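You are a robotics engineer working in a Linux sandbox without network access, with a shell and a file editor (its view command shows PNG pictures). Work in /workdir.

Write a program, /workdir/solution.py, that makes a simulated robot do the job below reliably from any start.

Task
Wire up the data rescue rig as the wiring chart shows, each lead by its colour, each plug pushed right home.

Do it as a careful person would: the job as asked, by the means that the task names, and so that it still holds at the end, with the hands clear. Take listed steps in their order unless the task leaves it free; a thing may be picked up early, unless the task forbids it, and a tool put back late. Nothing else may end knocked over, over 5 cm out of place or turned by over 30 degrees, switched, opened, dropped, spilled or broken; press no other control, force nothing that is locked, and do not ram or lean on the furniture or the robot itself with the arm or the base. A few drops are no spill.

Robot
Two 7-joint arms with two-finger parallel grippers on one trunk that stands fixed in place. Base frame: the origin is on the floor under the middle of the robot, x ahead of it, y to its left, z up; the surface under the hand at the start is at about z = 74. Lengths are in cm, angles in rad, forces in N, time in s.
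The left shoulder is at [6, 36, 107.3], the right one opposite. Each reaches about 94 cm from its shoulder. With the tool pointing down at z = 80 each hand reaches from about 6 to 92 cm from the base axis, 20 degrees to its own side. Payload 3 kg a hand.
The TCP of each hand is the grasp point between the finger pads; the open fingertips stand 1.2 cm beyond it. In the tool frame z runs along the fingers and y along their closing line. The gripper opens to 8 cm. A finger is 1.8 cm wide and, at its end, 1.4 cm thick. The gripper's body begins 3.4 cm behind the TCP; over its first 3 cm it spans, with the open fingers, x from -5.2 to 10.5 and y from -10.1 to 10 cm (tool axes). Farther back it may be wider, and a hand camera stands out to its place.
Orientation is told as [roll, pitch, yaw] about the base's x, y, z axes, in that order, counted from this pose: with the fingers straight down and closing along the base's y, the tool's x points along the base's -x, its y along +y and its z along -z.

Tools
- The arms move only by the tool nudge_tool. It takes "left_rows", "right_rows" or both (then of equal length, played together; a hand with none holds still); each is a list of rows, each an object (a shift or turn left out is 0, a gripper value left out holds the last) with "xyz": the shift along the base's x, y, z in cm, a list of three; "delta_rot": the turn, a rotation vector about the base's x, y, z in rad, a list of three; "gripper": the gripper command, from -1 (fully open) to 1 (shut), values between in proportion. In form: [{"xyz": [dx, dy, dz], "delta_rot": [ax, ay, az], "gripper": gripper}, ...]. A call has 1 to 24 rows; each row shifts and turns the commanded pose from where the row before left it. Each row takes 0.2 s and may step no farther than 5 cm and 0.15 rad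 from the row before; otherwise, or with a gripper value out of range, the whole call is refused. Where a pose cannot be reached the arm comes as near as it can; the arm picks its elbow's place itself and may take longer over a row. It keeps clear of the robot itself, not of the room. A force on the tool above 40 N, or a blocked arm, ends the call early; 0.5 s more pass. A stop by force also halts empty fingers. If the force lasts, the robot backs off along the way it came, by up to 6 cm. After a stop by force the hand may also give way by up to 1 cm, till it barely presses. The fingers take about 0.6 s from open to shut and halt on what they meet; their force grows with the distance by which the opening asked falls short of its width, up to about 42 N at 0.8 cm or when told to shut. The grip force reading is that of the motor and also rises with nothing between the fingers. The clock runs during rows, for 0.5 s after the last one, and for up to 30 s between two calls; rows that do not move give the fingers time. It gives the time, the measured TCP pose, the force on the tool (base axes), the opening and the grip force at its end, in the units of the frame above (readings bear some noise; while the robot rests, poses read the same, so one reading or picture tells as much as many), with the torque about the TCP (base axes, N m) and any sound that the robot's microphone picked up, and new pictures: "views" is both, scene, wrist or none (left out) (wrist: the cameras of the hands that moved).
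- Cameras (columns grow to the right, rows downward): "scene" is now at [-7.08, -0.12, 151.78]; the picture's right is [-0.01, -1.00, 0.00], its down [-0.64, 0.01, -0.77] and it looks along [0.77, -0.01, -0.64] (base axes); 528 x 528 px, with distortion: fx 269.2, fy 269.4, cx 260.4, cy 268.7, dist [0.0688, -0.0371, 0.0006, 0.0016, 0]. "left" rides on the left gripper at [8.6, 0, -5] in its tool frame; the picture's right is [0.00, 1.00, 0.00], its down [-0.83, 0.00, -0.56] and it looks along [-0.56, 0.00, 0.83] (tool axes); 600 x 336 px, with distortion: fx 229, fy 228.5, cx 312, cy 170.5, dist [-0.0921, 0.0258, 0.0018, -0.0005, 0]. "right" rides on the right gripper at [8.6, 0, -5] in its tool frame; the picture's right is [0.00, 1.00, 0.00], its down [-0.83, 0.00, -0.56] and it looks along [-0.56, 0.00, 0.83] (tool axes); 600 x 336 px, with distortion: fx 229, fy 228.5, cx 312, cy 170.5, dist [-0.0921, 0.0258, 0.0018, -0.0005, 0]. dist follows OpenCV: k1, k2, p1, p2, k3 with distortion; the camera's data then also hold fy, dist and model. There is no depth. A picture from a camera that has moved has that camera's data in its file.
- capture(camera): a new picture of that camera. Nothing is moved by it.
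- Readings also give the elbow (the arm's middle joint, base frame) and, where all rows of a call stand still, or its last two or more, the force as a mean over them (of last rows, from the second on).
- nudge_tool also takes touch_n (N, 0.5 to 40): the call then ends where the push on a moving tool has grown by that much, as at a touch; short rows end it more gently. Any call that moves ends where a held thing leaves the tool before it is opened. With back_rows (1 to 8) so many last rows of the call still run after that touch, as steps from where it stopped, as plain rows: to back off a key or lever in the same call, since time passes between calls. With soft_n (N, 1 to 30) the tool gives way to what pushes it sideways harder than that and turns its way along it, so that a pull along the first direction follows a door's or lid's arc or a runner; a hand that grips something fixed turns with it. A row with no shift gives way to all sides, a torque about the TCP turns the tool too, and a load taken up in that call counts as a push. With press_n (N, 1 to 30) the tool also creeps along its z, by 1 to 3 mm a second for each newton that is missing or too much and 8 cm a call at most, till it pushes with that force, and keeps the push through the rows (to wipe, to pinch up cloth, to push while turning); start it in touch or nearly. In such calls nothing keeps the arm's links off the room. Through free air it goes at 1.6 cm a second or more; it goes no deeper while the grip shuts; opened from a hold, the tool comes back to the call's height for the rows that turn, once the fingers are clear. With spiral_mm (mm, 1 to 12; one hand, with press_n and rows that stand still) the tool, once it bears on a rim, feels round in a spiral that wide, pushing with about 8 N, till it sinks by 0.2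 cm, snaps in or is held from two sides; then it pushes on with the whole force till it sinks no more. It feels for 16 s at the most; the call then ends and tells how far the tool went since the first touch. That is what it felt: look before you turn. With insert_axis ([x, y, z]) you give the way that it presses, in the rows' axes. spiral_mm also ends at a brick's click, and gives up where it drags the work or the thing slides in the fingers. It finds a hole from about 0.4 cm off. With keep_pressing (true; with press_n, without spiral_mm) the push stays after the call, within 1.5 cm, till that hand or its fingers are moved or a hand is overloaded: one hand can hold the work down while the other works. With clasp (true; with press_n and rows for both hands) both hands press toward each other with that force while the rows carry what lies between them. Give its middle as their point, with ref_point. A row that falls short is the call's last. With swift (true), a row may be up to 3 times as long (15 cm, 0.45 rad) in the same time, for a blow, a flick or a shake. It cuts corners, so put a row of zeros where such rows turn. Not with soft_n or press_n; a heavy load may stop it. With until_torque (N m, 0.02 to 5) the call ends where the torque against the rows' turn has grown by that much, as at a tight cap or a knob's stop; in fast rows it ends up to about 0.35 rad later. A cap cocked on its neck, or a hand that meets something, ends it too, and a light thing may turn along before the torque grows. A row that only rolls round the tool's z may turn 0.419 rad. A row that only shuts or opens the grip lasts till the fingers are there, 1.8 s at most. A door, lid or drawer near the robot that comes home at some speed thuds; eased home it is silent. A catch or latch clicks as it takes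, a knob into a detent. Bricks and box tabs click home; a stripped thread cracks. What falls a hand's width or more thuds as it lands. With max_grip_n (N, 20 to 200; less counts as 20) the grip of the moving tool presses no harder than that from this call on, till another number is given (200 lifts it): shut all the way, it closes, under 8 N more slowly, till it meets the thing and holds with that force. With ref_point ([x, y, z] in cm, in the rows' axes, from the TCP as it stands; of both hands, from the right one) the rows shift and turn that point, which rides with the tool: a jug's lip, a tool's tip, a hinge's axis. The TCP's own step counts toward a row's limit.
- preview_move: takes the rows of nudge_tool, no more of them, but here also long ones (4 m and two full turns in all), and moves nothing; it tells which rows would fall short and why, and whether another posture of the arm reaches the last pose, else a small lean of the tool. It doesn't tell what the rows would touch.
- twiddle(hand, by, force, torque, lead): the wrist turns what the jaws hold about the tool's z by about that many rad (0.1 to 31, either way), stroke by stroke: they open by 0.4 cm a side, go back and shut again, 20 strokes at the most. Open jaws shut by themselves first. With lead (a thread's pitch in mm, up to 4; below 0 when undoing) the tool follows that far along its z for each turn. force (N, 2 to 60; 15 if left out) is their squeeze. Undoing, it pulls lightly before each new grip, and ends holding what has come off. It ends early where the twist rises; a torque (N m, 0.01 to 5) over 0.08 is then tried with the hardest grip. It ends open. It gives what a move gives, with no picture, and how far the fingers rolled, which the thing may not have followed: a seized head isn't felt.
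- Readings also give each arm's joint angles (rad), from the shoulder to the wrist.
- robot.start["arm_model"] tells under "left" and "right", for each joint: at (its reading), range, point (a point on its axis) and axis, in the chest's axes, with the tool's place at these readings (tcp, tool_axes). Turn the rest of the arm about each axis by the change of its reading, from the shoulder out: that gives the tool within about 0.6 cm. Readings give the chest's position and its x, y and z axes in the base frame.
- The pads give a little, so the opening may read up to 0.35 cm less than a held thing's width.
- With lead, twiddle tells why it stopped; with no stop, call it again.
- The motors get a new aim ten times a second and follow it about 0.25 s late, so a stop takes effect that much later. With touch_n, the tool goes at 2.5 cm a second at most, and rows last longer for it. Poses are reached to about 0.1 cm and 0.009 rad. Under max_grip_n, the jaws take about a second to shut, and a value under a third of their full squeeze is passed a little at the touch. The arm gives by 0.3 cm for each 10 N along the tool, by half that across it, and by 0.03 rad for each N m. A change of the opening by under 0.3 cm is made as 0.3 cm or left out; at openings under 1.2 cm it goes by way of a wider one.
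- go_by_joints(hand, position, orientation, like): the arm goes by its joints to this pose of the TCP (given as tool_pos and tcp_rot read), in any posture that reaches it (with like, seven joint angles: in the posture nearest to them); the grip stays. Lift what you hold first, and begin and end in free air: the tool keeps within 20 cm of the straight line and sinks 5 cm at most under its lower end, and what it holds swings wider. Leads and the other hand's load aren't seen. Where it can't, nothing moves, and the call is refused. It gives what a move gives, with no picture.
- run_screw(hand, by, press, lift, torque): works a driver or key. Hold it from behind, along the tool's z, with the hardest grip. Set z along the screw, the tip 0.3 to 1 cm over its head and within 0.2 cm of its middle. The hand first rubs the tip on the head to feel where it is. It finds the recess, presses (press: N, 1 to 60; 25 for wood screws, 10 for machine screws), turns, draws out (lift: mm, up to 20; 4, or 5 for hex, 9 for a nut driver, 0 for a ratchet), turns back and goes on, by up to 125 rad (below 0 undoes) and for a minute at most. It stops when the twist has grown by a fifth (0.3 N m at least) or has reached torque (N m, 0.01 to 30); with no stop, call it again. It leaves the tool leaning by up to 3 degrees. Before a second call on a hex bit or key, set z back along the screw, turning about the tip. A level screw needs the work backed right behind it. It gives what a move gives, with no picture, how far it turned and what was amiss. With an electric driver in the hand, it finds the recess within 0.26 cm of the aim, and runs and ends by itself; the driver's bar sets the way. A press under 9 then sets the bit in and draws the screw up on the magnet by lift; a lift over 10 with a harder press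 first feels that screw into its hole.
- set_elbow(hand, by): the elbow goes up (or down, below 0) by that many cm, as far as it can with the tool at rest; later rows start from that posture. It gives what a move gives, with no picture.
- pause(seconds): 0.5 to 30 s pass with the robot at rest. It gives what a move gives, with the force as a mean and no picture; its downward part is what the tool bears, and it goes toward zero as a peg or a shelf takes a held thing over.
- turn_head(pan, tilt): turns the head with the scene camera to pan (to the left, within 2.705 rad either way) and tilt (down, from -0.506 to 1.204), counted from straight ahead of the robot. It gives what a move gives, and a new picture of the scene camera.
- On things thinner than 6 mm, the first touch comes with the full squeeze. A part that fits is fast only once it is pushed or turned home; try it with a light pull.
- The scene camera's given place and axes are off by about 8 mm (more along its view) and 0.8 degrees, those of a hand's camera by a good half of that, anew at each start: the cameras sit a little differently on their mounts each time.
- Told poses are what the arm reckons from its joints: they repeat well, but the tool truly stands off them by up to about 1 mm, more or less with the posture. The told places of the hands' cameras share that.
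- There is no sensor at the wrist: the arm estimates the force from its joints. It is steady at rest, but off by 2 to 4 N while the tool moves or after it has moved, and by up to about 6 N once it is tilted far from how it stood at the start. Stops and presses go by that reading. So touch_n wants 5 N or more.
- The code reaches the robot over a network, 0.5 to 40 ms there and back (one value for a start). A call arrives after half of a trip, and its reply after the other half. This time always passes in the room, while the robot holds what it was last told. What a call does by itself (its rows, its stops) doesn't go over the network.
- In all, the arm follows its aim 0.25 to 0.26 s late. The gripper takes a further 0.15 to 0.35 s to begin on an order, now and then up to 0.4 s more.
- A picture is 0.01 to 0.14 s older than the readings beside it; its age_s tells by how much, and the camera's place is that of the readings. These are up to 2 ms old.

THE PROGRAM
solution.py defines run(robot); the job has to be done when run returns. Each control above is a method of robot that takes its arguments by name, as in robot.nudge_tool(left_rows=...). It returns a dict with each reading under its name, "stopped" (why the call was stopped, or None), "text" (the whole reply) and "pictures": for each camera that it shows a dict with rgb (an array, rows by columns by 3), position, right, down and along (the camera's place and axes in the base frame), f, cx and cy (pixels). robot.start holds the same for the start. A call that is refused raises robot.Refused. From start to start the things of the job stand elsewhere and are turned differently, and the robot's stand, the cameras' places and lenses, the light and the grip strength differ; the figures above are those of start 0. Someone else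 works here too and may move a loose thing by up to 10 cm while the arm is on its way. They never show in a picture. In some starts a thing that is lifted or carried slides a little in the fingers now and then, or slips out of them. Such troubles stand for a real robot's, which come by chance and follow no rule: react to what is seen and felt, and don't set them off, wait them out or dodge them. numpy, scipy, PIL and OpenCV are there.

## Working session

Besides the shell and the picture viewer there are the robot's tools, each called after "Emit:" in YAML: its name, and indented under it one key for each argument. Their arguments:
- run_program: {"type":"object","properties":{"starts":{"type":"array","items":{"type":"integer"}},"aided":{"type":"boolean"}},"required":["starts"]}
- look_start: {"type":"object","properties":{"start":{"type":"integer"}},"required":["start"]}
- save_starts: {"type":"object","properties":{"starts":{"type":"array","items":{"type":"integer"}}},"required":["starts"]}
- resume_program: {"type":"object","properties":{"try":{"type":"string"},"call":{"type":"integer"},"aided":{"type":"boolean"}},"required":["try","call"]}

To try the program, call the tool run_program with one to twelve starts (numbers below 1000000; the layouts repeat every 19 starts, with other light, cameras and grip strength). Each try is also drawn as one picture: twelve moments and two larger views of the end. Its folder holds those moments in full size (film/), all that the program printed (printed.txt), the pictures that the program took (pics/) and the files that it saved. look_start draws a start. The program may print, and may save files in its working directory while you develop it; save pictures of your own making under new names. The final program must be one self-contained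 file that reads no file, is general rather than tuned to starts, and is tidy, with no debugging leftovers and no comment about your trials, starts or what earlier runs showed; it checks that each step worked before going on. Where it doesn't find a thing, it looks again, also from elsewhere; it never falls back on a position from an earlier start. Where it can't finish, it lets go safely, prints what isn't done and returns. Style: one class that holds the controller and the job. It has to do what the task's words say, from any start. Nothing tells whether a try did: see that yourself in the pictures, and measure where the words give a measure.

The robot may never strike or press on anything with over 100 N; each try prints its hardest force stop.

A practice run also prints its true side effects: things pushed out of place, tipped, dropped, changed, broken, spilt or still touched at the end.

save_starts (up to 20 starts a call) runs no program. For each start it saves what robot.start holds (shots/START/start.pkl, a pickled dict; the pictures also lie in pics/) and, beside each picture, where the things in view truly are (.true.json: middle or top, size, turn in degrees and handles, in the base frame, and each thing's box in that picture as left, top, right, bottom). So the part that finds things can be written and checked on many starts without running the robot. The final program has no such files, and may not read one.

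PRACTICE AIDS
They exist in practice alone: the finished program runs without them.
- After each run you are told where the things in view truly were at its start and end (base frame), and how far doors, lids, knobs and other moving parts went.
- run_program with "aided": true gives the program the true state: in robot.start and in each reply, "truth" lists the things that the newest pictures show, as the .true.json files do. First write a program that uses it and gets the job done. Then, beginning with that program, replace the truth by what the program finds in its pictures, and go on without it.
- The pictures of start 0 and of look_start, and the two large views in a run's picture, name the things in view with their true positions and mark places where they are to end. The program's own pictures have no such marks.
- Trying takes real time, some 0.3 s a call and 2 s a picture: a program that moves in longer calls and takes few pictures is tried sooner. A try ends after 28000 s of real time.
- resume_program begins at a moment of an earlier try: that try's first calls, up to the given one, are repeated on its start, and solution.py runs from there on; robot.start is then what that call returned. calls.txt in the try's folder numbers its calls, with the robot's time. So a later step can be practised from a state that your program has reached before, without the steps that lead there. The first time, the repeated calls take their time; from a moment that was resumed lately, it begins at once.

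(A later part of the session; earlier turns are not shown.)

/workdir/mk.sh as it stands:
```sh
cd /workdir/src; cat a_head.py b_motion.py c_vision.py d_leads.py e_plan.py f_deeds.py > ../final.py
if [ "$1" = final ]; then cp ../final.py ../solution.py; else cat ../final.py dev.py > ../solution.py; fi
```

```bash
cd /workdir; bash mk.sh final; awk 'length>120' solution.py; python -c "import ast;ast.parse(open('solution.py').read())"; python -m pyflakes solution.py 2>&1 | head; sed -n 1,400p solution.py
```

```text
python3.13: No module named pyflakes
"""Wires up the data rescue rig as its wiring chart shows.

Lengths are in cm, forces in N. Planning is done in the rig's frame: x toward
the devices, whose front faces are at x = 0, y to the left of the rig's middle,
z up from the bench. A pose is (x, y, z, roll, pitch, yaw). A hand's own frame
has x ahead (away from its camera), y along the closing line and z up.
"""
from functools import lru_cache
from types import SimpleNamespace as Record

import cv2
import numpy as np
from scipy.optimize import least_squares
from scipy.spatial.transform import Rotation

BENCH_Z = 74.0
BENCH_EDGE = -22.7
SOCKET_Z = 3.2
BODY, RELIEF, CORD, ROUNDING = 2.8, 0.9, 0.4, 0.24
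KINDS = {
    'barrel': Record(width=1.2, height=1.2, tip=0.9, hole=(0.64, 0.64)),
    'usb': Record(width=1.7, height=1.0, tip=0.9, hole=(1.38, 0.6)),
    'lan': Record(width=1.5, height=1.3, tip=1.3, hole=(1.32, 0.92)),
}
SOCKETS = {
    'supply 12 V': (30.3, 'barrel'), 'supply 19 V': (22.7, 'barrel'),
    'dock 12 V': (12.7, 'barrel'), 'dock DATA': (6.3, 'usb'),
    'cloner 19 V': (-2.8, 'barrel'), 'cloner SOURCE': (-7.6, 'usb'),
    'cloner TARGET': (-12.4, 'usb'), 'cloner LAN': (-17.2, 'lan'),
    'store LAN': (-26.05, 'lan'), 'store COPY': (-31.25, 'usb'),
}
WIRING = {
    'red': ('supply 12 V', 'dock 12 V'),
    'yellow': ('supply 19 V', 'cloner 19 V'),
    'blue': ('dock DATA', 'cloner SOURCE'),
    'green': ('cloner LAN', 'store LAN'),
}
LEAD_LENGTH = {'red': 44.0, 'yellow': 51.0, 'blue': 44.0, 'green': 44.4}
# How a cord sinks to the bench behind a plug that is in: lengths along it, and heights there.
ARCH = ((0.0, 3.0, 6.0, 10.0, 14.0), (3.2, 2.9, 2.35, 1.45, 0.65))
# Log chroma of each lead, counted from that of the mat.
CHROMA = {'red': (0.55, -0.37), 'yellow': (0.76, 0.37), 'blue': (-0.85, -0.07), 'green': (-0.33, 0.49)}
# Devices: y from, y to, height, colour.
DEVICES = [(19.0, 33.8, 7.0, (95, 102, 115)), (3.0, 15.8, 6.2, (38, 36, 36)),
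           (-19.8, -0.2, 6.2, (185, 180, 165)), (-33.8, -23.0, 7.8, (30, 55, 115))]
DEVICE_DEPTH = 9.0
MAT_RGB = (120, 100, 85)
# Other things to keep off (disk, tool stand, its tools, battery tray): x from, x to, y from, y to, height.
OBSTACLES = [(3.5, 7.0, 4.5, 14.5, 11.2), (-19.0, 6.0, 45.5, 64.0, 2.5),
             (-17.0, 4.0, 47.5, 64.0, 13.0), (-16.0, 8.0, -70.0, -48.0, 3.0)]
# The hand without its fingers: x from, x to, half width, height of the underside over the TCP.
HAND = [(-1.6, 1.6, 10.1, 3.4), (-2.3, 2.3, 10.3, 4.6), (-3.2, 3.2, 10.3, 7.0), (2.8, 5.2, 1.9, 4.3),
        (-9.4, -3.0, 3.0, 4.5), (-11.3, -9.4, 3.0, 6.0), (-5.5, 5.5, 5.5, 9.0)]
PAD_HALF, PAD_THICK, PAD_BELOW, PAD_GIVE = 0.9, 1.4, 1.2, 0.0025
SIDE, OTHER = {'left': 1, 'right': -1}, {'left': 'right', 'right': 'left'}
SHOULDER = (6.0, 36.0)
READY_JOINTS = [0.0, 0.0, 0.0, 2.25, 0.0, 0.9, 0.0]
TRAVEL_Z, CARRY_Z, BOW_Z = 16.0, 8.5, 6.5
GRASP_TILT, GRASP_BACK = 6.0, 0.35
STIFFNESS = 32.0
MAX_STEPS, MAX_PUSHES = 70, 6
MAP_X, MAP_Y, MAP_CELL = (-26.0, 10.0), (-47.0, 45.0), 0.1


class RigWirer:
    """Finds the rig and the leads with the hand cameras and plugs them in one by one."""

    def __init__(self, robot):
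        self.robot = robot
        self.state = robot.start
        self.rig = np.zeros(3)
        self.aim = {hand: self.reading(hand) for hand in SIDE}
        self.mount = {hand: np.zeros(6) for hand in SIDE}
        self.mat = {}
        self.views = []
        self.labels = None
        self.plugs = []
        self.seated = {}
        self.setbacks = []
        self.shifts = []
        self.last_shift = None
        self.hull = np.array([(x, y, z) for low, high, half, z in HAND
                              for x in np.linspace(low, high, int((high - low) / 0.8) + 2)
                              for y in np.linspace(-half, half, int(half / 0.3) + 2)])

    # ---------------------------------------------------------------- frames and motion

    @staticmethod
    def pose(x, y, z, yaw=0.0, tilt=0.0, roll=0.0):
        """A pose from angles in degrees; with a tilt the fingers point forward."""
        return np.array([x, y, z, *np.radians([roll, -tilt, yaw])])

    @staticmethod
    def axes(pose):
        return Rotation.from_euler('xyz', pose[3:]).as_matrix()

    def compose(self, frame, pose):
        """A pose that is given in the frame of another."""
        axes = self.axes(frame)
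        return np.r_[frame[:3] + axes @ pose[:3], Rotation.from_matrix(axes @ self.axes(pose)).as_euler('xyz')]

    def inverse(self, pose):
        axes = self.axes(pose)
        return np.r_[-pose[:3] @ axes, Rotation.from_matrix(axes.T).as_euler('xyz')]

    @staticmethod
    def at_height(pose, z):
        return np.r_[pose[:2], z, pose[3:]]

    @staticmethod
    def heading(yaw):
        return np.array([np.cos(yaw), np.sin(yaw)])

    @staticmethod
    def wrapped(angle):
        return (angle + np.pi) % (2 * np.pi) - np.pi

    @staticmethod
    def placement(rig):
        """Origin and axes of the rig's frame in the base frame."""
        return np.array([rig[0], rig[1], BENCH_Z]), Rotation.from_euler('z', rig[2]).as_matrix()

    def to_base(self, pose):
        origin, axes = self.placement(self.rig)
        return np.r_[origin + axes @ pose[:3], pose[3:5], pose[5] + self.rig[2]]

    def to_rig(self, pose):
        origin, axes = self.placement(self.rig)
        return np.r_[(pose[:3] - origin) @ axes, pose[3:5], pose[5] - self.rig[2]]

    def reading(self, hand, near_yaw=0.0):
        pose = np.r_[self.state[hand + '_tool_pos'], self.state[hand + '_tcp_rot']]
        pose[5] = near_yaw + self.wrapped(pose[5] - near_yaw)
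        return pose

    def where(self, hand):
        return self.to_rig(self.reading(hand, self.aim[hand][5]))

    def aimed(self, hand, x=0.0, y=0.0, z=0.0):
        """The commanded pose in the rig's frame, shifted."""
        return self.to_rig(self.aim[hand]) + [x, y, z, 0, 0, 0]

    def force(self, hand):
        return np.array(self.state[hand + '_wrist_force']) @ self.placement(self.rig)[1]

    def width(self, hand):
        return self.state[hand + '_grip_width']

    def thickness(self, hand):
        """The width of what the fingers hold, with the give of their pads allowed for."""
        return self.width(hand) + PAD_GIVE * self.state[hand + '_grasp_force']

    def rows(self, hand, poses, step, turn=0.135):
        """Rows that lead from the commanded pose through the given ones."""
        track = [self.aim[hand]]
        for pose in poses:
            start, end = track[-1], self.to_base(pose)
            shift = end - start
            count = int(np.ceil(max(np.linalg.norm(shift[:3]) / step, np.linalg.norm(shift[3:]) / turn, 1)))
            track += [start + shift * k / count for k in range(1, count + 1)]
        turns = Rotation.from_euler('xyz', np.array(track)[:, 3:])
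        turns = (turns[1:] * turns[:-1].inv()).as_rotvec()
        return [{'xyz': (b[:3] - a[:3]).tolist(), 'delta_rot': w.tolist()}
                for a, b, w in zip(track, track[1:], turns)]

    def move(self, paths, step=4.5, opening=None, settle=0, slack=1.0, **options):
        """Moves each named hand through its poses; raises RuntimeError unless all arrive."""
        rows = {hand: self.rows(hand, poses, step) for hand, poses in paths.items()}
        count = max(map(len, rows.values())) + settle
        for hand, poses in paths.items():
            rows[hand] += [{} for _ in range(count - len(rows[hand]))]
            self.aim[hand] = self.to_base(poses[-1])
            if opening is not None:
                rows[hand][0]['gripper'] = 1 - opening / 4
        trouble = None
        for first in range(0, count, 24):
            self.state = self.robot.nudge_tool(
                **{hand + '_rows': rows[hand][first:first + 24] for hand in rows}, **options)
            trouble = self.state['stopped']
            if trouble:
                break
        for hand in paths:
            now = self.reading(hand, self.aim[hand][5])
            error = now - self.aim[hand]
            if np.linalg.norm(error[:3]) > slack or np.linalg.norm(error[3:]) > 0.08:
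                trouble = trouble or f'the {hand} hand fell short'
            elif np.linalg.norm(error[3:]) > 0.035:
                self.aim[hand][3:] = now[3:]
        if trouble:
            for hand in paths:
                self.aim[hand] = self.reading(hand, self.aim[hand][5])
            raise RuntimeError(trouble)

    def grip(self, hand, opening, **options):
        self.state = self.robot.nudge_tool(**{hand + '_rows': [{'gripper': 1 - opening / 4}]}, **options)
        if self.state['stopped']:
            self.aim[hand] = self.reading(hand, self.aim[hand][5])

    def reach(self, hand, pose, step=3.0):
        """Moves to a pose; gives what must be added to poses near it for the hand to be truly there."""
        self.move({hand: [pose]}, step=step, settle=1)
        return np.r_[(pose - self.where(hand))[:3], 0, 0, 0]

    def rise(self, hand):
        """Goes straight up until the hand is over everything on the bench."""
        lack = TRAVEL_Z - 2.0 - self.aimed(hand)[2]
        if lack > 0:
            self.move({hand: [self.aimed(hand, z=min(lack, 4.0)), self.aimed(hand, z=lack + 2.0)]}, step=3.0, slack=3.0)

    def rest_pose(self, hand):
        return self.to_rig(self.pose(37.0, 57.0 * SIDE[hand], BENCH_Z + 30.0))

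    def straighten(self, hand):
        """Takes the arm to its rest pose in the ready posture."""
        self.rise(hand)
        self.move({hand: [self.aimed(hand, z=max(26.0 - self.aimed(hand)[2], 0.0))]}, slack=8.0)
        goal = self.to_base(self.rest_pose(hand))
        self.state = self.robot.go_by_joints(hand=hand, position=goal[:3].tolist(),
                                             orientation=goal[3:].tolist(), like=READY_JOINTS)
        self.aim[hand] = self.reading(hand)

    # ---------------------------------------------------------------- cameras

    def look(self, hand):
        picture = self.robot.capture(camera=hand)['pictures'][hand]
        view = Record(hand=hand, picture=picture, rgb=picture['rgb'], shares=None)
        return self.place(view, self.rig, self.mount[hand])

    def place(self, view, rig, mount):
        """Sets the view's camera in the rig's frame, corrected for how it sits on its mount."""
        origin, axes = self.placement(rig)
        told = np.array([view.picture[name] for name in ('right', 'down', 'along')], float)
        view.origin = (view.picture['position'] + mount[:3] @ told - origin) @ axes
        view.axes = Rotation.from_rotvec(mount[3:]).as_matrix().T @ told @ axes
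        return view

    @staticmethod
    def project(view, points):
        """Pixels of points; those far outside the field of view land far outside the picture."""
        local = (np.asarray(points, float) - view.origin) @ view.axes.T
        depth = np.maximum(local[..., 2], 0.01)
        x, y = np.clip(local[..., 0] / depth, -3, 3), np.clip(local[..., 1] / depth, -3, 3)
        lens = view.picture
        k1, k2, p1, p2, k3 = lens['dist']
        r2 = x * x + y * y
        scale = 1 + r2 * (k1 + r2 * (k2 + r2 * k3))
        return np.stack([(x * scale + 2 * p1 * x * y + p2 * (r2 + 2 * x * x)) * lens['f'] + lens['cx'],
                         (y * scale + 2 * p2 * x * y + p1 * (r2 + 2 * y * y)) * lens['fy'] + lens['cy']], -1)

    @staticmethod
    def inside(view, pixels, border=0):
        size = np.array(view.rgb.shape[1::-1]) - 1
        return np.all((pixels >= border) & (pixels <= size - border), -1)

    def sample(self, view, image, points, method=cv2.INTER_LINEAR):
        pixels = self.project(view, points).astype(np.float32)
        return cv2.remap(image, pixels[..., 0], pixels[..., 1], method)

    @staticmethod
    def chroma(rgb):
        red, green, blue = np.moveaxis(np.log(cv2.GaussianBlur(rgb.astype(np.float32), (0, 0), 0.6) + 12), -1, 0)
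        return np.stack([(red - blue) / 2 ** 0.5, (2 * green - red - blue) / 6 ** 0.5], -1)

    def shares(self, view):
        """For each lead, how much of its colour each pixel shows."""
        if view.shares is None:
            chroma = self.chroma(view.rgb) - self.mat[view.hand]
            view.shares = {}
            for colour, (a, b) in CHROMA.items():
                size = np.hypot(a, b)
                along = np.maximum(chroma @ [a, b] / size, 0)
                across = chroma @ [-b, a] / size / (0.06 + 0.18 * along)
                view.shares[colour] = (along / size * np.exp(-np.minimum(across ** 4, 50))).astype(np.float32)
        return view.shares

    # ---------------------------------------------------------------- the rig

    def find_rig(self, views):
        """Rough place of the rig: where the devices' colours match the pictures best."""
        points, colours = [], []
        for low, high, top, rgb in DEVICES:
            for y in np.arange(low + 0.6, high, 1.5):
                points += [(0, y, 0.7), (0, y, top / 2), (0, y, top - 0.7), (0.8, y, top), (7.5, y, top),
                           (-0.8, y, 0), (-2, y, 0)]
                colours += [np.multiply(rgb, 0.8)] * 3 + [np.multiply(rgb, 1.1)] * 2 + [MAT_RGB] * 2
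        x, y, z = np.transpose(points)
        expected = np.log(np.array(colours) + 10)
        views = [self.place(view, np.zeros(3), np.zeros(6)) for view in views]
        images = [np.log(cv2.GaussianBlur(view.rgb, (0, 0), 1.5).astype(np.float32) + 10) for view in views]

        def best_of(*ranges):
            rigs = np.stack(np.meshgrid(*ranges), -1).reshape(-1, 3)
            cos, sin = np.cos(rigs[:, 2:]), np.sin(rigs[:, 2:])
            world = np.stack([rigs[:, :1] + cos * x - sin * y, rigs[:, 1:2] + sin * x + cos * y, z + 0 * cos], -1)
            score = 0
            for view, image in zip(views, images):
                seen = self.inside(view, self.project(view, world))[..., None]
                error = self.sample(view, image, world) - expected
                error -= (error * seen).sum(1, keepdims=True) / (seen.sum(1, keepdims=True) + 1e-9)
                light = error.mean(2, keepdims=True)
                match = np.exp(-light ** 2 / 0.12 - ((error - light) ** 2).sum(2, keepdims=True) / 0.03)
                score = score + (seen * (match - 0.2)).sum((1, 2))
            return rigs[score.argmax()]

        rig = best_of(np.arange(54, 80, 1.5), np.arange(-24, 24, 2.0), np.radians(np.arange(-12, 13, 3)))
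        for step in (0.5, 0.2):
            rig = best_of(*[value + np.arange(-4, 5) * step * unit for value, unit in zip(rig, (1, 1, 0.02))])
        return rig

    def find_socket(self, view, name, radius):
        """The middle of a socket on its face, found as a hole with a rim; None if it is not seen well."""
        y, kind = SOCKETS[name]
        guess = np.array([0.0, y, SOCKET_Z])
        if not self.inside(view, self.project(view, guess), 15):
            return None
        cell, (wide, high), reach = 0.02, KINDS[kind].hole, int(radius / 0.02)
        columns, lines = int((wide / 2 + 0.35) / cell), int((high / 2 + 0.35) / cell)
        u, v = np.meshgrid(np.arange(-columns, columns + 1) * cell, np.arange(-lines, lines + 1) * cell)
        distance = np.hypot(u, v) - wide / 2 if kind == 'barrel' else np.maximum(abs(u) - wide / 2, abs(v) - high / 2)
        blur = 0.8 * (guess - view.origin) @ view.axes[2] / view.picture['f'] / cell
        shapes = [cv2.GaussianBlur(np.clip(0.5 - (distance - rim) / cell, 0, 1), (0, 0), blur) for rim in (0, 0.08)]
        basis = np.linalg.qr(np.stack([a.ravel() for a in [np.ones_like(u), u, v] + shapes], 1))[0]
        across, up = np.meshgrid(np.arange(-columns - reach, columns + reach + 1) * cell,
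                                 np.arange(-lines - reach, lines + reach + 1) * cell)
        face = guess + np.stack([0 * up, across, up], -1)
        patch = self.sample(view, view.rgb.mean(2).astype(np.float32), face, cv2.INTER_CUBIC)
        patch -= patch.mean()
        parts = [cv2.matchTemplate(patch, b.reshape(u.shape).astype(np.float32), cv2.TM_CCORR) ** 2 for b in basis.T]
        energy = cv2.matchTemplate(patch ** 2, np.ones(u.shape, np.float32), cv2.TM_CCORR) - sum(parts[:3])
        score = (parts[3] + parts[4]) / (np.maximum(energy, 0) + 0.5 * u.size)
        line, column = np.unravel_index(score.argmax(), score.shape)
        if score.max() < 0.7 or not (0 < line < 2 * reach and 0 < column < 2 * reach):
            return None
        return guess + np.array([0, column - reach, line - reach]) * cell

    def fit_rig(self, views):
        """Fits the rig's place and both camera mounts to the sockets seen; True if they agree."""
        values = np.r_[self.rig, np.zeros(12)]
        mounts = {'left': slice(3, 9), 'right': slice(9, 15)}

        def errors(values, sightings):
            for view in views:
                self.place(view, values[:3], values[mounts[view.hand]])
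            misses = [self.project(view, (0, SOCKETS[name][0], SOCKET_Z)) - pixel for view, name, pixel in sightings]
            return np.concatenate(misses + [values[3:] / np.tile([1, 1, 1, 0.02, 0.02, 0.02], 2)])

        for radius in (1.5, 0.5, 0.3):
            errors(values, [])
            found = [(view, name, self.find_socket(view, name, radius)) for view in views for name in SOCKETS]
            sightings = [(view, name, self.project(view, point)) for view, name, point in found if point is not None]
            if len(sightings) < 12:
                return False
            fit = least_squares(errors, values, args=(sightings,), loss='cauchy', f_scale=radius * 2.5, x_scale='jac')
            values = fit.x
        good = np.linalg.norm(fit.fun[:-12].reshape(-1, 2), axis=1) < 1.5
        if any(sum(ok and view.hand == hand for ok, (view, _, _) in zip(good, sightings)) < 9 for hand in SIDE):
            return False
        self.rig, self.mount = values[:3], {hand: values[mounts[hand]] for hand in SIDE}
        return True

    def calibrate(self):
        """Finds the rig, then measures it and the cameras from several sides."""
        stations = [((-9, 27, 11, -20, 8, 0), (-9, -9, 10, 0, 14, 0)),
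                    ((-8, 24, 8, 0, 16, 0), (-9, -14, 9, 30, 10, 8)),
                    ((-9, 14, 9, 25, 10, -8), (-8, -24, 8, 0, 16, 0)),
                    ((-9, 6, 10, -15, 14, 0), (-9, -30, 11, -20, 8, -8))]
        self.move({hand: [self.aimed(hand, z=max(24.0 - self.aimed(hand)[2], 0.0))] for hand in SIDE}, opening=8.0)
        for attempt, (x, y, z) in enumerate([(50, 20, 28), (42, 28, 34), (56, 18, 26)]):
            above = {hand: [self.to_rig(self.pose(x, y * side, BENCH_Z + z))] for hand, side in SIDE.items()}
            self.move(above, settle=1)
            self.rig = self.find_rig([self.look(hand) for hand in SIDE])
            views = []
            for pair in stations:
                poses = [self.pose(*station) + [-attempt, 0, attempt, 0, 0, 0] for station in pair]
                self.move({hand: [pose] for hand, pose in zip(SIDE, poses)}, settle=2)
                views += [self.look(hand) for hand in SIDE]
            self.move({hand: [self.aimed(hand, z=7.0)] for hand in SIDE})
            if self.fit_rig(views):
                return True
        return False

    # ---------------------------------------------------------------- the leads

    @staticmethod
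    def kind(colour):
        return KINDS[SOCKETS[WIRING[colour][0]][1]]

    def overlook(self, y, back=0.0):
        """The pose from which a hand's camera sees the mat and the sockets round this y."""
        return self.pose(-7.5 - back, y, TRAVEL_Z, tilt=-25)

    def survey(self, shift=0.0):
        """Looks down on the whole mat and finds the cords and the loose plugs."""
        self.views = []
        stations = [(30.0, -10.0), (10.0, -30.0)]
        if abs(self.aimed('left')[1]) < abs(self.aimed('right')[1]):
            stations.reverse()
        for pair in stations:
            paths = {hand: [self.overlook(y + shift, abs(shift))] for hand, y in zip(SIDE, pair)}
            self.move(paths, opening=8.0, settle=1)
```

```bash
cd /workdir; sed -n 400,900p solution.py
```

```text
            self.move(paths, opening=8.0, settle=1)
            self.views += [self.look(hand) for hand in SIDE]
        self.chart_mat()

    def chart_mat(self):
        """Makes a map of the mat from the views: 0 where it is bare, else the number of the lead."""
        x, y = np.meshgrid(np.arange(*MAP_X, MAP_CELL), np.arange(*MAP_Y, MAP_CELL), indexing='ij')
        cells = np.stack([x, y, np.full_like(x, CORD / 2)], -1)
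        nearest = np.argmin([abs(y[0] - view.origin[1]) for view in self.views], 0)
        self.labels = np.zeros(x.shape, np.uint8)
        for index, view in enumerate(self.views):
            band = cells[:, nearest == index]
            if view.hand not in self.mat:
                self.mat[view.hand] = np.median(self.sample(view, self.chroma(view.rgb), band[80:220]), (0, 1))
            shares = np.stack(list(self.shares(view).values()), -1)
            for low, high, top, _ in DEVICES:
                corners = [(a, b, c) for a in (-0.1, DEVICE_DEPTH + 0.3) for c in (0, top + 0.3)
                           for b in np.linspace(low - 0.3, high + 0.3, 4)]
                cv2.fillConvexPoly(shares, cv2.convexHull(self.project(view, corners).round().astype(np.int32)), 0)
            shares = self.sample(view, shares, band)
            self.labels[:, nearest == index] = np.where(shares.max(2) > 0.42, shares.argmax(2) + 1, 0)
        self.labels[(x > 0) & (abs(y) < DEVICES[0][1])] = 0
        self.check_seats()
        for socket, seat in self.seated.items():
            seat.cord = self.trace(seat.colour, self.shadow((-BODY - RELIEF, SOCKETS[socket][0], SOCKET_Z)), np.pi)
            seat.arch = self.arch(seat.cord)
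        self.plugs = [plug for colour in WIRING for plug in self.find_plugs(colour)]

    def views_near(self, y):
        return sorted(self.views, key=lambda view: abs(view.origin[1] - y))

    def view_over(self, y):
        return self.views_near(y)[0]

    def shadow(self, point):
        """Where a point that stands off the bench shows on the map."""
        eye = self.view_over(point[1]).origin
        return (eye + (point - eye) * (eye[2] - CORD / 2) / (eye[2] - point[2]))[:2]

    def arch(self, cord):
        """The true course of the raised part of a cord that was followed on the map from a socket."""
        points = []
        for point, length in zip(cord, np.arange(0, ARCH[0][-1], 0.5)):
            eye, z = self.view_over(point[1]).origin, np.interp(length, *ARCH)
            points.append([*(eye[:2] + (point - eye[:2]) * (eye[2] - z) / (eye[2] - CORD / 2)), z])
        return np.reshape(points, (-1, 3))

    @staticmethod
    def number(colour):
        return list(CHROMA).index(colour) + 1

    def cells(self, points):
        cells = np.round((np.asarray(points) - [MAP_X[0], MAP_Y[0]]) / MAP_CELL).astype(int)
        cells = np.clip(cells, 0, np.array(self.labels.shape) - 1)
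        return cells[..., 0], cells[..., 1]

    def labels_at(self, points):
        return self.labels[self.cells(points)]

    def patch(self, point, yaw, along, across, step=0.15):
        """Points that fill a rectangle laid out from a point, along a heading and across it."""
        a, b = np.meshgrid(*[np.linspace(low, high, int((high - low) / step) + 2) for low, high in (along, across)])
        return point + a.reshape(-1, 1) * self.heading(yaw) + b.reshape(-1, 1) * self.heading(yaw + np.pi / 2)

    def find_plugs(self, colour):
        """The loose plugs of a lead: thick ends on the map that a plug's outline fits."""
        kind, own = self.kind(colour), self.labels == self.number(colour)
        likeness = np.where(own, 1.0, 0.5 * (self.labels > 0)).astype(np.float32)
        likeness = cv2.copyMakeBorder(likeness, 50, 50, 50, 50, cv2.BORDER_CONSTANT)
        u, v = np.mgrid[-35:36, -35:36] * MAP_CELL
        yaws, kernels = np.radians(np.arange(-180, 180, 10)), []
        for yaw in yaws:
            along, across = u * np.cos(yaw) + v * np.sin(yaw), abs(v * np.cos(yaw) - u * np.sin(yaw))
            gap = np.maximum(abs(along) - BODY / 2, across - kind.width / 2)
            tail = (abs(abs(along) - 2.3) < 0.6) & (across < 0.25)
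            parts = [(gap < 0, 1.0), ((gap > 0.45) & (gap < 0.9) & (across > 0.6), -1.0),
                     (tail & (along < 0), 0.25), (tail & (along > 0), -0.25)]
            kernels.append(sum(weight * part / part.sum() for part, weight in parts).astype(np.float32))
        thickness, plugs = cv2.GaussianBlur(own.astype(np.float32), (0, 0), 4.5), []
        for socket in set(WIRING[colour]) & set(self.seated):
            line, column = self.cells(self.shadow((-BODY, SOCKETS[socket][0], SOCKET_Z)))
            cv2.circle(thickness, (int(column), int(line)), 26, 0, -1)
        for _ in range(5):
            line, column = np.unravel_index(thickness.argmax(), thickness.shape)
            if thickness[line, column] < 0.52:
                break
            scores = np.array([cv2.matchTemplate(likeness[line:line + 101, column:column + 101], kernel, cv2.TM_CCORR)
                               for kernel in kernels])
            turn, down, right = np.unravel_index(scores.argmax(), scores.shape)
            line, column = line + down - 15, column + right - 15
            cv2.circle(thickness, (int(column), int(line)), 24, 0, -1)
            point = np.array([MAP_X[0] + line * MAP_CELL, MAP_Y[0] + column * MAP_CELL, CORD / 2])
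            view = self.view_over(point[1])
            point += (view.origin - point) * (kind.height - CORD) / 2 / view.origin[2]
            if scores.max() > 0.7:
                pose, misfit = self.fit_lying(view, colour, np.r_[point, 0, 0, yaws[turn]])
                plugs.append(Record(colour=colour, pose=pose, misfit=misfit, score=scores.max(), cord=None))
        found = []
        for plug in sorted(plugs, key=lambda plug: -plug.score):
            if plug.misfit < 0.3 and all(np.linalg.norm((plug.pose - other.pose)[:2]) > 1.1 for other in found):
                found.append(plug)
        for plug in found:
            reverse = Record(colour=colour, pose=plug.pose + [0, 0, 0, 0, 0, np.pi], cord=None)
            if len(self.cord_of(plug)) < 8 and len(self.cord_of(reverse)) > 24:
                plug.pose, plug.cord = reverse.pose, reverse.cord
        return found[:len(set(WIRING[colour]) - set(self.seated))]

    def fit_plug(self, view, colour, guess, spread):
        """Fits a plug's outline to its colour in a view. spread tells how far each part of the pose
        may be off. Gives the pose and the share of the outline that does not fit."""
        kind, shares, spread = self.kind(colour), self.shares(view), np.array(spread, float)
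        signs = np.stack(np.meshgrid(*[(-0.5, 0.5)] * 3), -1).reshape(-1, 3)
        body = signs * (np.array([BODY, kind.width, kind.height]) - 2 * ROUNDING)
        relief = signs * (np.array([RELIEF + 0.4, 0.7, 0.6]) - 2 * ROUNDING) - ((BODY + RELIEF) / 2 - 0.2, 0, 0)
        cord = signs * (1.3, 0.8, 0.8) - (BODY / 2 + RELIEF + 0.7, 0, 0)
        scale = view.picture['f'] / max((guess[:3] - view.origin) @ view.axes[2], 1.0)
        others = np.max([share for name, share in shares.items() if name != colour], 0)
        others = cv2.dilate(others, np.ones((3, 3), np.uint8))
        full = np.clip(cv2.dilate(shares[colour], np.ones((5, 5), np.uint8)), 0.45, 0.85)
        free = spread > 0

        def distance(corners, pose, pixels):
            outline = self.project(view, pose[:3] + corners @ self.axes(pose).T)
            outline = outline[cv2.convexHull(outline.astype(np.float32), returnPoints=False)[:, 0]]
            normals = (np.roll(outline, -1, 0) - outline) @ [[0, -1], [1, 0]]
            normals /= np.linalg.norm(normals, axis=1, keepdims=True) + 1e-9
            return (pixels @ normals.T - (outline * normals).sum(1)).max(1) / scale - ROUNDING

        def errors(values, pixels, seen, soft):
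            pose = guess.copy()
            pose[free] += values * spread[free]
            gap = np.minimum(distance(body, pose, pixels), distance(relief, pose, pixels))
            return np.r_[0.5 - 0.5 * np.tanh(gap / soft) - seen, 0.3 * values]

        stride, half = max(int(scale / 14), 1), int(4.2 * scale)
        box = np.stack(np.meshgrid(*[np.arange(-half, half + 1, stride)] * 2), -1).reshape(-1, 2)
        box += self.project(view, guess[:3]).round().astype(int)
        box = box[self.inside(view, box)]
        pose, values = guess.copy(), np.zeros(free.sum())
        for margin, soft in ((0.9, 0.2), (0.4, 0.03 + 0.8 / scale)):
            gap = distance(body, pose, box)
            keep = (gap < margin) & (others[box[:, 1], box[:, 0]] < 0.4)
            keep &= (gap < 0) | (distance(cord, pose, box) > 0)
            pixels, core = box[keep], gap[keep] < 0
            if core.sum() < max(20, 0.3 * (gap < 0).sum()):
                return pose, 1.0
            share = shares[colour][pixels[:, 1], pixels[:, 0]]
            light = view.rgb[pixels[:, 1], pixels[:, 0]].max(1)
            share = share * np.minimum(light / (0.45 * np.median(light[core]) + 1), 1) ** 2
            seen = np.clip(2 * share / full[pixels[:, 1], pixels[:, 0]] - 0.5, 0, 1)
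            fit = least_squares(errors, values, args=(pixels, seen, soft), max_nfev=25)
            values = fit.x
            pose[free] = guess[free] + values * spread[free]
        if seen[distance(body, pose, pixels) < 0].sum() < 0.3 * core.sum():
            return pose, 1.0
        return pose, np.abs(fit.fun[:len(seen)]).sum() / core.sum()

    def fit_lying(self, view, colour, guess):
        """Fits a plug that lies on the mat: flat, or else twisted up on its edge by its cord."""
        kind, spread = self.kind(colour), (1, 1, 0, 0, 0, 0.5)
        flat = self.fit_plug(view, colour, guess, spread)
        if flat[1] < 0.2 or kind.width == kind.height:
            return flat
        on_edge = self.fit_plug(view, colour, np.r_[guess[:2], kind.width / 2, np.pi / 2, guess[4:]], spread)
        return on_edge if on_edge[1] < 0.7 * flat[1] else flat

    def fit_pitch(self, view, colour, flat):
        """A plug's pose from a view that took it for flat: its cord may prop it up on its tip,
        which shows in the views of the survey."""
        kind, options = self.kind(colour), []
        others = self.views_near(flat[1])[:2]
        for pitch in np.radians([0, 16, 22, 28, 35, 43]):
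            z = max(kind.height / 2 * np.cos(pitch), 0.25 * np.cos(pitch) + (BODY / 2 + kind.tip) * np.sin(pitch))
            middle = view.origin + (flat[:3] - view.origin) * (view.origin[2] - z) / (view.origin[2] - flat[2])
            pose = np.r_[middle, 0, pitch, flat[5]]
            misfit = sum(self.fit_plug(other, colour, pose, (0.3, 0.3, 0, 0, 0, 0))[1] for other in others)
            options.append((misfit + 0.08 * (pitch > 0), pose))
        return min(options, key=lambda option: option[0])[1]

    def trace(self, colour, start, yaw=None):
        """The cord from a point on it to its far end, as points 0.5 cm apart: the longest smooth
        way along its colour that sets out with about this heading and does not double back."""
        own = self.labels == self.number(colour)
        away = cv2.distanceTransform((~own).astype(np.uint8), cv2.DIST_L2, 3) * MAP_CELL
        gain = np.minimum(cv2.GaussianBlur(own.astype(np.float32), (0, 0), 2.0) / 0.6, 1.0) - np.minimum(away, 0.8)
        gain = np.where(own | (self.labels == 0), gain, np.maximum(gain, 0.0))
        gain[0], gain[-1], gain[:, 0], gain[:, -1] = -0.1, -0.8, -0.8, -0.8
        gain[self.cells(self.patch((0, 0), 0, (0, 1.5), (-DEVICES[0][1], DEVICES[0][1]), 0.09))] = -0.1
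        yaws = np.radians(np.arange(0, 360, 10.0))
        if yaw is not None:
            yaws = yaw + np.radians(np.arange(-30, 31, 10.0))
            gain[self.cells(self.patch(start, yaw, (-4.0, 0.0), (-1.0, 1.0), 0.05))] = -0.2
        turns = np.radians([-125, -70, -34, -18, -7, 0, 7, 18, 34, 70, 125])
        bending = np.minimum(5.0 * turns ** 2, 2.0 * abs(turns) ** 0.5)
        paths, scores, best = np.tile(start, (len(yaws), 1, 1)), np.zeros(len(yaws)), (3.0, np.zeros((0, 2)))
        for _ in range(int(2 * LEAD_LENGTH[colour])):
            parents, yaws = np.repeat(np.arange(len(yaws)), len(turns)), (yaws[:, None] + turns).ravel()
            points = paths[parents, -1] + 0.5 * self.heading(yaws).T
            ends = points.reshape(len(paths), len(turns), 1, 2)
            gaps = [(paths[:, None, :-1, k] - ends[..., k]) ** 2 for k in (0, 1)]
            again = (gaps[0] + gaps[1] < 0.5).any(2).ravel()
            gains = gain[self.cells(points)]
            scores = (scores[:, None] - bending).ravel() + np.where(again, np.minimum(gains, -0.2), gains)
            order = np.argsort(-scores)
            states = np.round(np.c_[points, self.wrapped(yaws)][order] / 0.35) @ [1e6, 1e3, 1]
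            keep = order[np.sort(np.unique(states, return_index=True)[1])[:200]]
            paths = np.concatenate([paths[parents[keep]], points[keep, None]], 1)
            yaws, scores = yaws[keep], scores[keep]
            if scores[0] > best[0]:
                best = scores[0], paths[0]
            elif scores[0] < best[0] - 8.0:
                break
        return best[1]

    def cord_of(self, plug):
        if plug.cord is None:
            rear = plug.pose[:2] - (BODY / 2 + RELIEF) * self.heading(plug.pose[5])
            plug.cord = self.trace(plug.colour, rear, plug.pose[5] + np.pi)
        return plug.cord

    def covers(self, plug):
        """Where a plug's cord lies under another lead, as pairs of y and that lead's colour: there the
        other one shows on it, or on both sides of a gap in it."""
        cord, own, found = self.cord_of(plug), self.number(plug.colour), set()
        for start, end in zip(cord, cord[1:]):
            yaw = np.arctan2(*(end - start)[::-1])
            for point in np.linspace(start, end, 7):
                over = {self.labels_at(point)}
                if own not in over and own not in self.labels_at(
                        self.patch(point, yaw, (-0.12, 0.12), (-0.15, 0.15), 0.1)):
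                    left, right = (set(self.labels_at(self.patch(point, yaw, (-0.9, 0.9), span)))
                                   for span in ((0.3, 0.7), (-0.7, -0.3)))
                    over |= left & right
                found |= {(round(point[1]), list(CHROMA)[label - 1]) for label in over - {0, own}}
        return sorted(found)

    def hidden_plug(self, colour):
        """A stand-in for a plug that is not seen: the far end of its cord, if that can be followed."""
        known = [self.cord_of(plug) for plug in self.plugs if plug.colour == colour]
        known += [seat.cord for seat in self.seated.values() if seat.colour == colour]
        cells = np.argwhere(self.labels == self.number(colour)) * MAP_CELL + [MAP_X[0], MAP_Y[0]]
        if not known and len(cells):
            half = self.trace(colour, cells[len(cells) // 2])
            known = [self.trace(colour, half[-1])] if len(half) else []
< truncated lines 245-269 >
....fit_seated(seat.colour, socket)
            seat.out, seat.aside = -error[0], error[1]
            if misfit > 0.5 or seat.out > 1.2:
                del self.seated[socket]
                continue
            if seat.first is None:
                seat.first = seat.out
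            seat.loose = seat.out > min(0.27, seat.first + 0.15) or abs(error[5]) > 0.1 or not seat.snapped

    # ---------------------------------------------------------------- what a hand can do where

    def lack(self, pose, opening):
        """How much higher the hand would have to be to clear the fixed things and the plugs that are in."""
        fingers = [(x, side * (opening / 2 + y), z) for x in (-PAD_HALF, PAD_HALF) for side in (-1, 1)
                   for y, z in ((0, -PAD_BELOW), (PAD_THICK, -PAD_BELOW), (1.7, 0.6), (2.7, 2.2))]
        points = pose[:3] + np.vstack([self.hull, fingers]) @ self.axes(pose).T
        boxes = [(0, DEVICE_DEPTH, low, high, top) for low, high, top, _ in DEVICES] + OBSTACLES
        boxes += [(-4.5, 0, SOCKETS[socket][0] - 0.8, SOCKETS[socket][0] + 0.8, 3.8) for socket in self.seated]
        boxes = np.array(boxes) + [-0.35, 0.35, -0.35, 0.35, 0.25]
        x, y = points[:, :1], points[:, 1:2]
        over = (x > boxes[:, 0]) & (x < boxes[:, 1]) & (y > boxes[:, 2]) & (y < boxes[:, 3])
        return np.max((over * boxes[:, 4]).max(1) - points[:, 2])

    def strain(self, hand, pose):
        """How awkward a pose is for the arm; infinite where it is out of reach."""
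        base = self.to_base(pose)
        way = base[:2] - [SHOULDER[0], SHOULDER[1] * SIDE[hand]]
        reach, twist = np.linalg.norm(way), np.degrees(SIDE[hand] * (base[5] - np.arctan2(way[1], way[0])))
        if reach > 78 or not -195 < twist < 135 or base[1] * SIDE[hand] < -29:
            return np.inf
        return max(reach - 66, 0) / 6 + max(twist - 80, 0) / 25 + max(-twist - 130, 0) / 40

    def easiest(self, hand, pose):
        """The pose with its yaw counted the way round that suits the arm, and its strain."""
        options = [pose + [0, 0, 0, 0, 0, turn] for turn in (0, -2 * np.pi, 2 * np.pi)]
        strains = [self.strain(hand, option) for option in options]
        return options[np.argmin(strains)], min(strains)

    def low_pose(self, point, yaw, tilt, gap):
        """The pose with the fingertips that far over the bench."""
        lean = np.radians(tilt)
        return self.pose(*point, gap + PAD_BELOW * np.cos(lean) + PAD_HALF * np.sin(lean), np.degrees(yaw), tilt)

    def plugs_in(self, point, yaw, along, half, but=None):
        """Whether a loose plug reaches into a rectangle."""
        for plug in self.plugs:
            if plug is not but and np.linalg.norm(plug.pose[:2] - point) < max(np.abs(along)) + half + 3:
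                kind = self.kind(plug.colour)
                outline = np.vstack([
                    self.patch(plug.pose[:2], plug.pose[5], (-BODY / 2, BODY / 2 + kind.tip),
                               (-kind.width / 2, kind.width / 2), 0.5),
                    self.patch(plug.pose[:2], plug.pose[5], (-BODY / 2 - RELIEF, 0), (-0.3, 0.3), 0.5)]) - point
                ahead, aside = outline @ self.heading(yaw), outline @ self.heading(yaw + np.pi / 2)
                if np.any((ahead > along[0]) & (ahead < along[1]) & (abs(aside) < half)):
                    return True
        return False

    def arch_over(self, point, yaw, along, half):
        """How high the cords that rise to the sockets stand over a rectangle."""
        arches = np.vstack([np.zeros((0, 3))] + [seat.arch for seat in self.seated.values()])
        ahead, aside = ((arches[:, :2] - point) @ self.heading(yaw + turn) for turn in (0, np.pi / 2))
        over = (ahead > along[0] - CORD) & (ahead < along[1] + CORD) & (abs(aside) < half + CORD / 2)
        return arches[over, 2].max(initial=0)

    def setback_cost(self, colour, deed, point):
        """Grows with the earlier failures of such a deed near this place, and with its repeats."""
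        failures = [entry for entry in self.setbacks
                    if entry[:2] == (colour, deed) and np.linalg.norm(entry[2] - point) < 2.0]
        return 3.0 * len(failures) ** 2 + 0.8 * self.shifts.count((colour, deed))

    def outward(self, plug):
        """1 if the plug lies to the left of its cord, else -1."""
        cord = self.cord_of(plug)
        return np.copysign(1, plug.pose[1] - cord[:40][-1][1] if len(cord) else plug.pose[5])

    @staticmethod
    def draw_needed(y, side, socket, bars):
        """How far a plug at y has to be drawn back along its cord so that it can be lifted to its
        socket without hooking a lead that lies over the cord at one of the bars."""
        length = 0.0
        for beyond in sorted((y - bar) * side for bar in bars):
            if beyond - length > -3.0 and (beyond < (y - SOCKETS[socket][0]) * side or beyond - length < 3.0):
                length = beyond + 5.0
        return length

    def bars(self, plug):
        """The places in y where leads that are plugged in lie over a plug's cord."""
        anchored = {seat.colour for seat in self.seated.values()}
        return [y for y, colour in self.covers(plug) if colour in anchored]

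    def grasp_pose(self, pose, gap):
        return self.low_pose(pose[:2] - GRASP_BACK * self.heading(pose[5]), pose[5], GRASP_TILT, gap)

    def hands_for(self, colour, pose, socket):
        """The hands that can take a plug that lies so and bring it to the socket, the best first."""
        grasp = self.grasp_pose(pose, 0.15)
        if self.lack(grasp, self.kind(colour).width + 1.0) > 0:
            return []
        costs = [(self.easiest(hand, grasp)[1] + self.strain(hand, self.home_pose(socket)), hand) for hand in SIDE]
        return sorted(entry for entry in costs if np.isfinite(entry[0]))

    def body_grip(self, plug):
        """The cost of taking a plug by its body and how far over the bench the fingertips stay; None if blocked."""
        half, point, yaw = self.kind(plug.colour).width / 2, plug.pose[:2], plug.pose[5]
        if plug.misfit > (0.3 if plug.pose[3] else 0.25) or point[0] < BENCH_EDGE + 0.8:
            return None
        if self.plugs_in(point, yaw, (-1.5, 0.8), half + 2.15, plug):
            return None
        body = self.labels_at(self.patch(point, yaw, (-1.6, 1.2), (0.2 - half, half - 0.2)))
        if np.mean((body > 0) & (body != self.number(plug.colour))) > 0.04:
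            return None
        sides = np.vstack([self.patch(point, yaw, (-1.5, 0.8), span)
                           for span in ((half, half + 2.2), (-half - 2.2, -half))])
        labels = self.labels_at(sides)
        clear = abs((sides - point) @ self.heading(yaw + np.pi / 2)) > half + 0.7
        cords = (labels > 0) & (clear | (labels != self.number(plug.colour)))
        arch = self.arch_over(point, yaw, (-1.3, 0.6), half + 1.9)
        return 0.5 * cords.any() + (6.0 if arch > 1.2 else arch), 0.42 if cords.any() else 0.15

    def plan_grasp(self, plug, socket, partner, length):
        """How to take a plug and put it in, drawing its partner along by that length on the way; or None."""
        point, hands, grip = plug.pose[:2], self.hands_for(plug.colour, plug.pose, socket), self.body_grip(plug)
        if not hands or grip is None:
            return None
        draws = {hand: self.plan_draw(hand, plug, partner, length) if length else None for _, hand in hands}
        strain, hand = min((strain + 2.5 * (length > 0 and draws[hand] is None), hand) for strain, hand in hands)
        cost = grip[0] + strain + self.setback_cost(plug.colour, 'grasp', point)
        cost += 9.0 * any((bar - point[1]) * (bar - SOCKETS[socket][0]) < 0 for bar in self.bars(plug))
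        tip, half = (0.8, BODY / 2 + self.kind(plug.colour).tip + 0.5), self.kind(plug.colour).width / 2
        labels = set(self.labels_at(self.patch(point, plug.pose[5], tip, (-half, half))))
        covered = bool(labels - {0, self.number(plug.colour)}) or self.arch_over(point, plug.pose[5], tip, half) > 0
        return Record(deed='grasp', plug=plug, socket=socket, point=point, cost=cost + 1.5 * covered,
                      hand=hand, gap=grip[1], draw=draws[hand], covered=covered)

    def plan_draw(self, hand, plug, partner, length):
        """Where to hold a plug so that the other plug of its lead slides that far along its cord."""
        goal = self.cord_of(partner)[:max(int(2 * length) - 4, 1)][-1]
        side, x = np.copysign(1, plug.pose[1] - goal[1]), -16.0
        square = (LEAD_LENGTH[plug.colour] - 1.0) ** 2 - (x - goal[0]) ** 2
        for y in np.arange(53.0, -30.0, -1.0) * side:
            z = np.sqrt(max(square - (y - goal[1]) ** 2, 0))
            pose, strain = self.easiest(hand, self.pose(x, y, z, 90 * side, GRASP_TILT))
            if np.isfinite(strain) and (TRAVEL_Z + 1 if abs(y) > 42 else CARRY_Z) <= z < 36:
                return pose
        return None

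    def landing_cost(self, plug, socket, pose):
        """How ill a place suits a plug that is to be taken from there; infinite if it cannot be."""
        point, yaw, half = pose[:2], pose[5], self.kind(plug.colour).width / 2
        hands = self.hands_for(plug.colour, pose, socket)
        if not hands or self.plugs_in(point, yaw, (-3.5, 3.0), half + 2.6, plug):
            return np.inf
        around = self.patch(point, yaw, (-3.5, 3.0), (-half - 2.6, half + 2.6), 0.3)
        labels = self.labels_at(around)
        other = (labels > 0) & (labels != self.number(plug.colour))
        aside = abs((around - point) @ self.heading(yaw + np.pi / 2))
        cost = 1.5 * (other & (aside < half + 0.3)).any() + 0.7 * (other & (aside < half + 1.0)).any()
        cost += 0.4 * other.any() + 3.0 * (self.arch_over(point, yaw, (-3.0, 2.5), half + 2.4) > 1.2)
        return cost + 0.5 * hands[0][0] + 0.02 * abs(point[1] - SOCKETS[socket][0])

    def anchors(self, colour):
        """Where the cord of a lead leaves those of its plugs that are in."""
        return [np.array([-BODY - RELIEF, SOCKETS[name][0]]) for name in WIRING[colour] if name in self.seated]

    def landings(self, plug, socket):
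        """Places to lay a plug down where it can be taken, as (cost, pose), the best first. It lies there
        in line with the rest of its cord, or with the way it was dragged."""
        cord, side, bars = self.cord_of(plug), self.outward(plug), self.bars(plug)
        draw = self.draw_needed(plug.pose[1], side, socket, bars)
        tethers = [(end, max(np.linalg.norm(plug.pose[:2] - end), 31.0)) for end in self.anchors(plug.colour)]
        places = []
        for x in np.arange(-19.0, -12.0, 1.1):
            for inward in np.arange(-6.0, max(16.0, draw + 5.0) + 0.1):
                point = np.array([x, plug.pose[1] - side * inward])
                way, back = point - cord[:45 + int(2 * max(inward, 0))][-1], plug.pose[:2] - point
                if (abs(point[1]) > 39 or np.linalg.norm(back) < 3
                        or any(np.linalg.norm(point - end) > length for end, length in tethers)):
                    continue
                cost = 0.1 * np.linalg.norm(back) + 5.0 * (self.draw_needed(point[1], side, socket, bars) > 0)
                cost += 0.3 * max(x + 13.5, -17.0 - x, 0)
                yaws = [(np.clip(np.arctan2(way[1], way[0]), -1.6, 1.6), cost)]
                if back @ self.heading(plug.pose[5]) > -2.0:
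                    yaws.append((np.arctan2(back[1], back[0]), cost + 1.0))
                for yaw, cost in yaws:
                    pose = np.r_[point, 0.6, 0, 0, yaw]
                    places.append((cost + self.landing_cost(plug, socket, pose), pose))
        return sorted((place for place in places if np.isfinite(place[0])), key=lambda place: place[0])

    def holds(self, plug):
        """Places to hold a lead near a plug: its body, and its cord, askew if need be."""
        cord, own, grip = self.cord_of(plug), self.number(plug.colour), self.body_grip(plug)
        if grip is not None:
            width = self.kind(plug.colour).width
            yield Record(point=plug.pose[:2] - GRASP_BACK * self.heading(plug.pose[5]), yaw=plug.pose[5], width=width,
                         opening=width + 1.0, gap=grip[1], length=GRASP_BACK, cost=grip[0] + 0.5)
        anchored = [self.number(seat.colour) for seat in self.seated.values()]
        lying = LEAD_LENGTH[plug.colour] - 2 * (BODY + RELIEF) - ARCH[0][-1] * (own in anchored)
        for index in range(3, min(len(cord) - 8, 60, int(2 * lying)), 2):
            point, way = cord[index], cord[index - 2] - cord[index + 2]
            if point[0] < BENCH_EDGE + 0.6 or self.labels_at(point) != own:
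                continue
            for skew in np.radians([0, 25, -25, 45, -45, 58, -58, 68, -68]):
                yaw = np.arctan2(way[1], way[0]) + skew
                opening = min(max(2 * (0.55 + PAD_HALF * abs(np.sin(skew))) / np.cos(skew), 1.5), 8.0)
                span = opening / 2 + PAD_THICK + 0.2
                ground = self.patch(point, yaw, (-1.1, 1.1), (-span, span))
                labels = self.labels_at(ground)
                tips = abs((ground - point) @ self.heading(yaw + np.pi / 2)) > opening / 2 + 0.1
                if (labels[tips] == own).sum() > 2 or self.plugs_in(point, yaw, (-1.1, 1.1), span):
                    continue
                others, caught = set(labels) - {0, own}, set(labels[~tips]) - {0, own}
                cost = 0.125 * index + 1.2 * skew ** 2 + 6.0 * bool(others) + 6.0 * bool(caught & set(anchored))
                cost += 3.0 * self.arch_over(point, yaw, (-PAD_HALF, PAD_HALF), span)
                yield Record(point=point, yaw=yaw, width=CORD, opening=opening, gap=0.05,
                             length=0.5 * index + BODY / 2 + RELIEF, cost=cost)

    def pinches(self, plug):
        """For each place to hold a lead, the best way for each hand, facing the plug or facing back."""
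        found = []
        for hold in self.holds(plug):
            cost = hold.cost + self.setback_cost(plug.colour, 'carry', hold.point)
            for back in (0, np.pi):
                poses = (self.low_pose(hold.point, self.wrapped(hold.yaw + back), tilt, hold.gap) for tilt in (4, 10))
                pose = next((pose for pose in poses if self.lack(pose, hold.opening) <= 0), None)
                for hand in SIDE if pose is not None else ():
                    turned, strain = self.easiest(hand, pose)
                    found.append(Record(hold=hold, hand=hand, pose=turned, back=back,
                                        cost=cost + 0.5 * strain + 0.3 * bool(back)))
        ranked = sorted((pinch for pinch in found if np.isfinite(pinch.cost)), key=lambda pinch: -pinch.cost)
        return list({(pinch.hold.length, pinch.hand, pinch.back): pinch for pinch in ranked}.values())

    def plan_carry(self, plug, socket):
        """How to take a lead and lay its plug down in a better place, or None. A plug goes along
```

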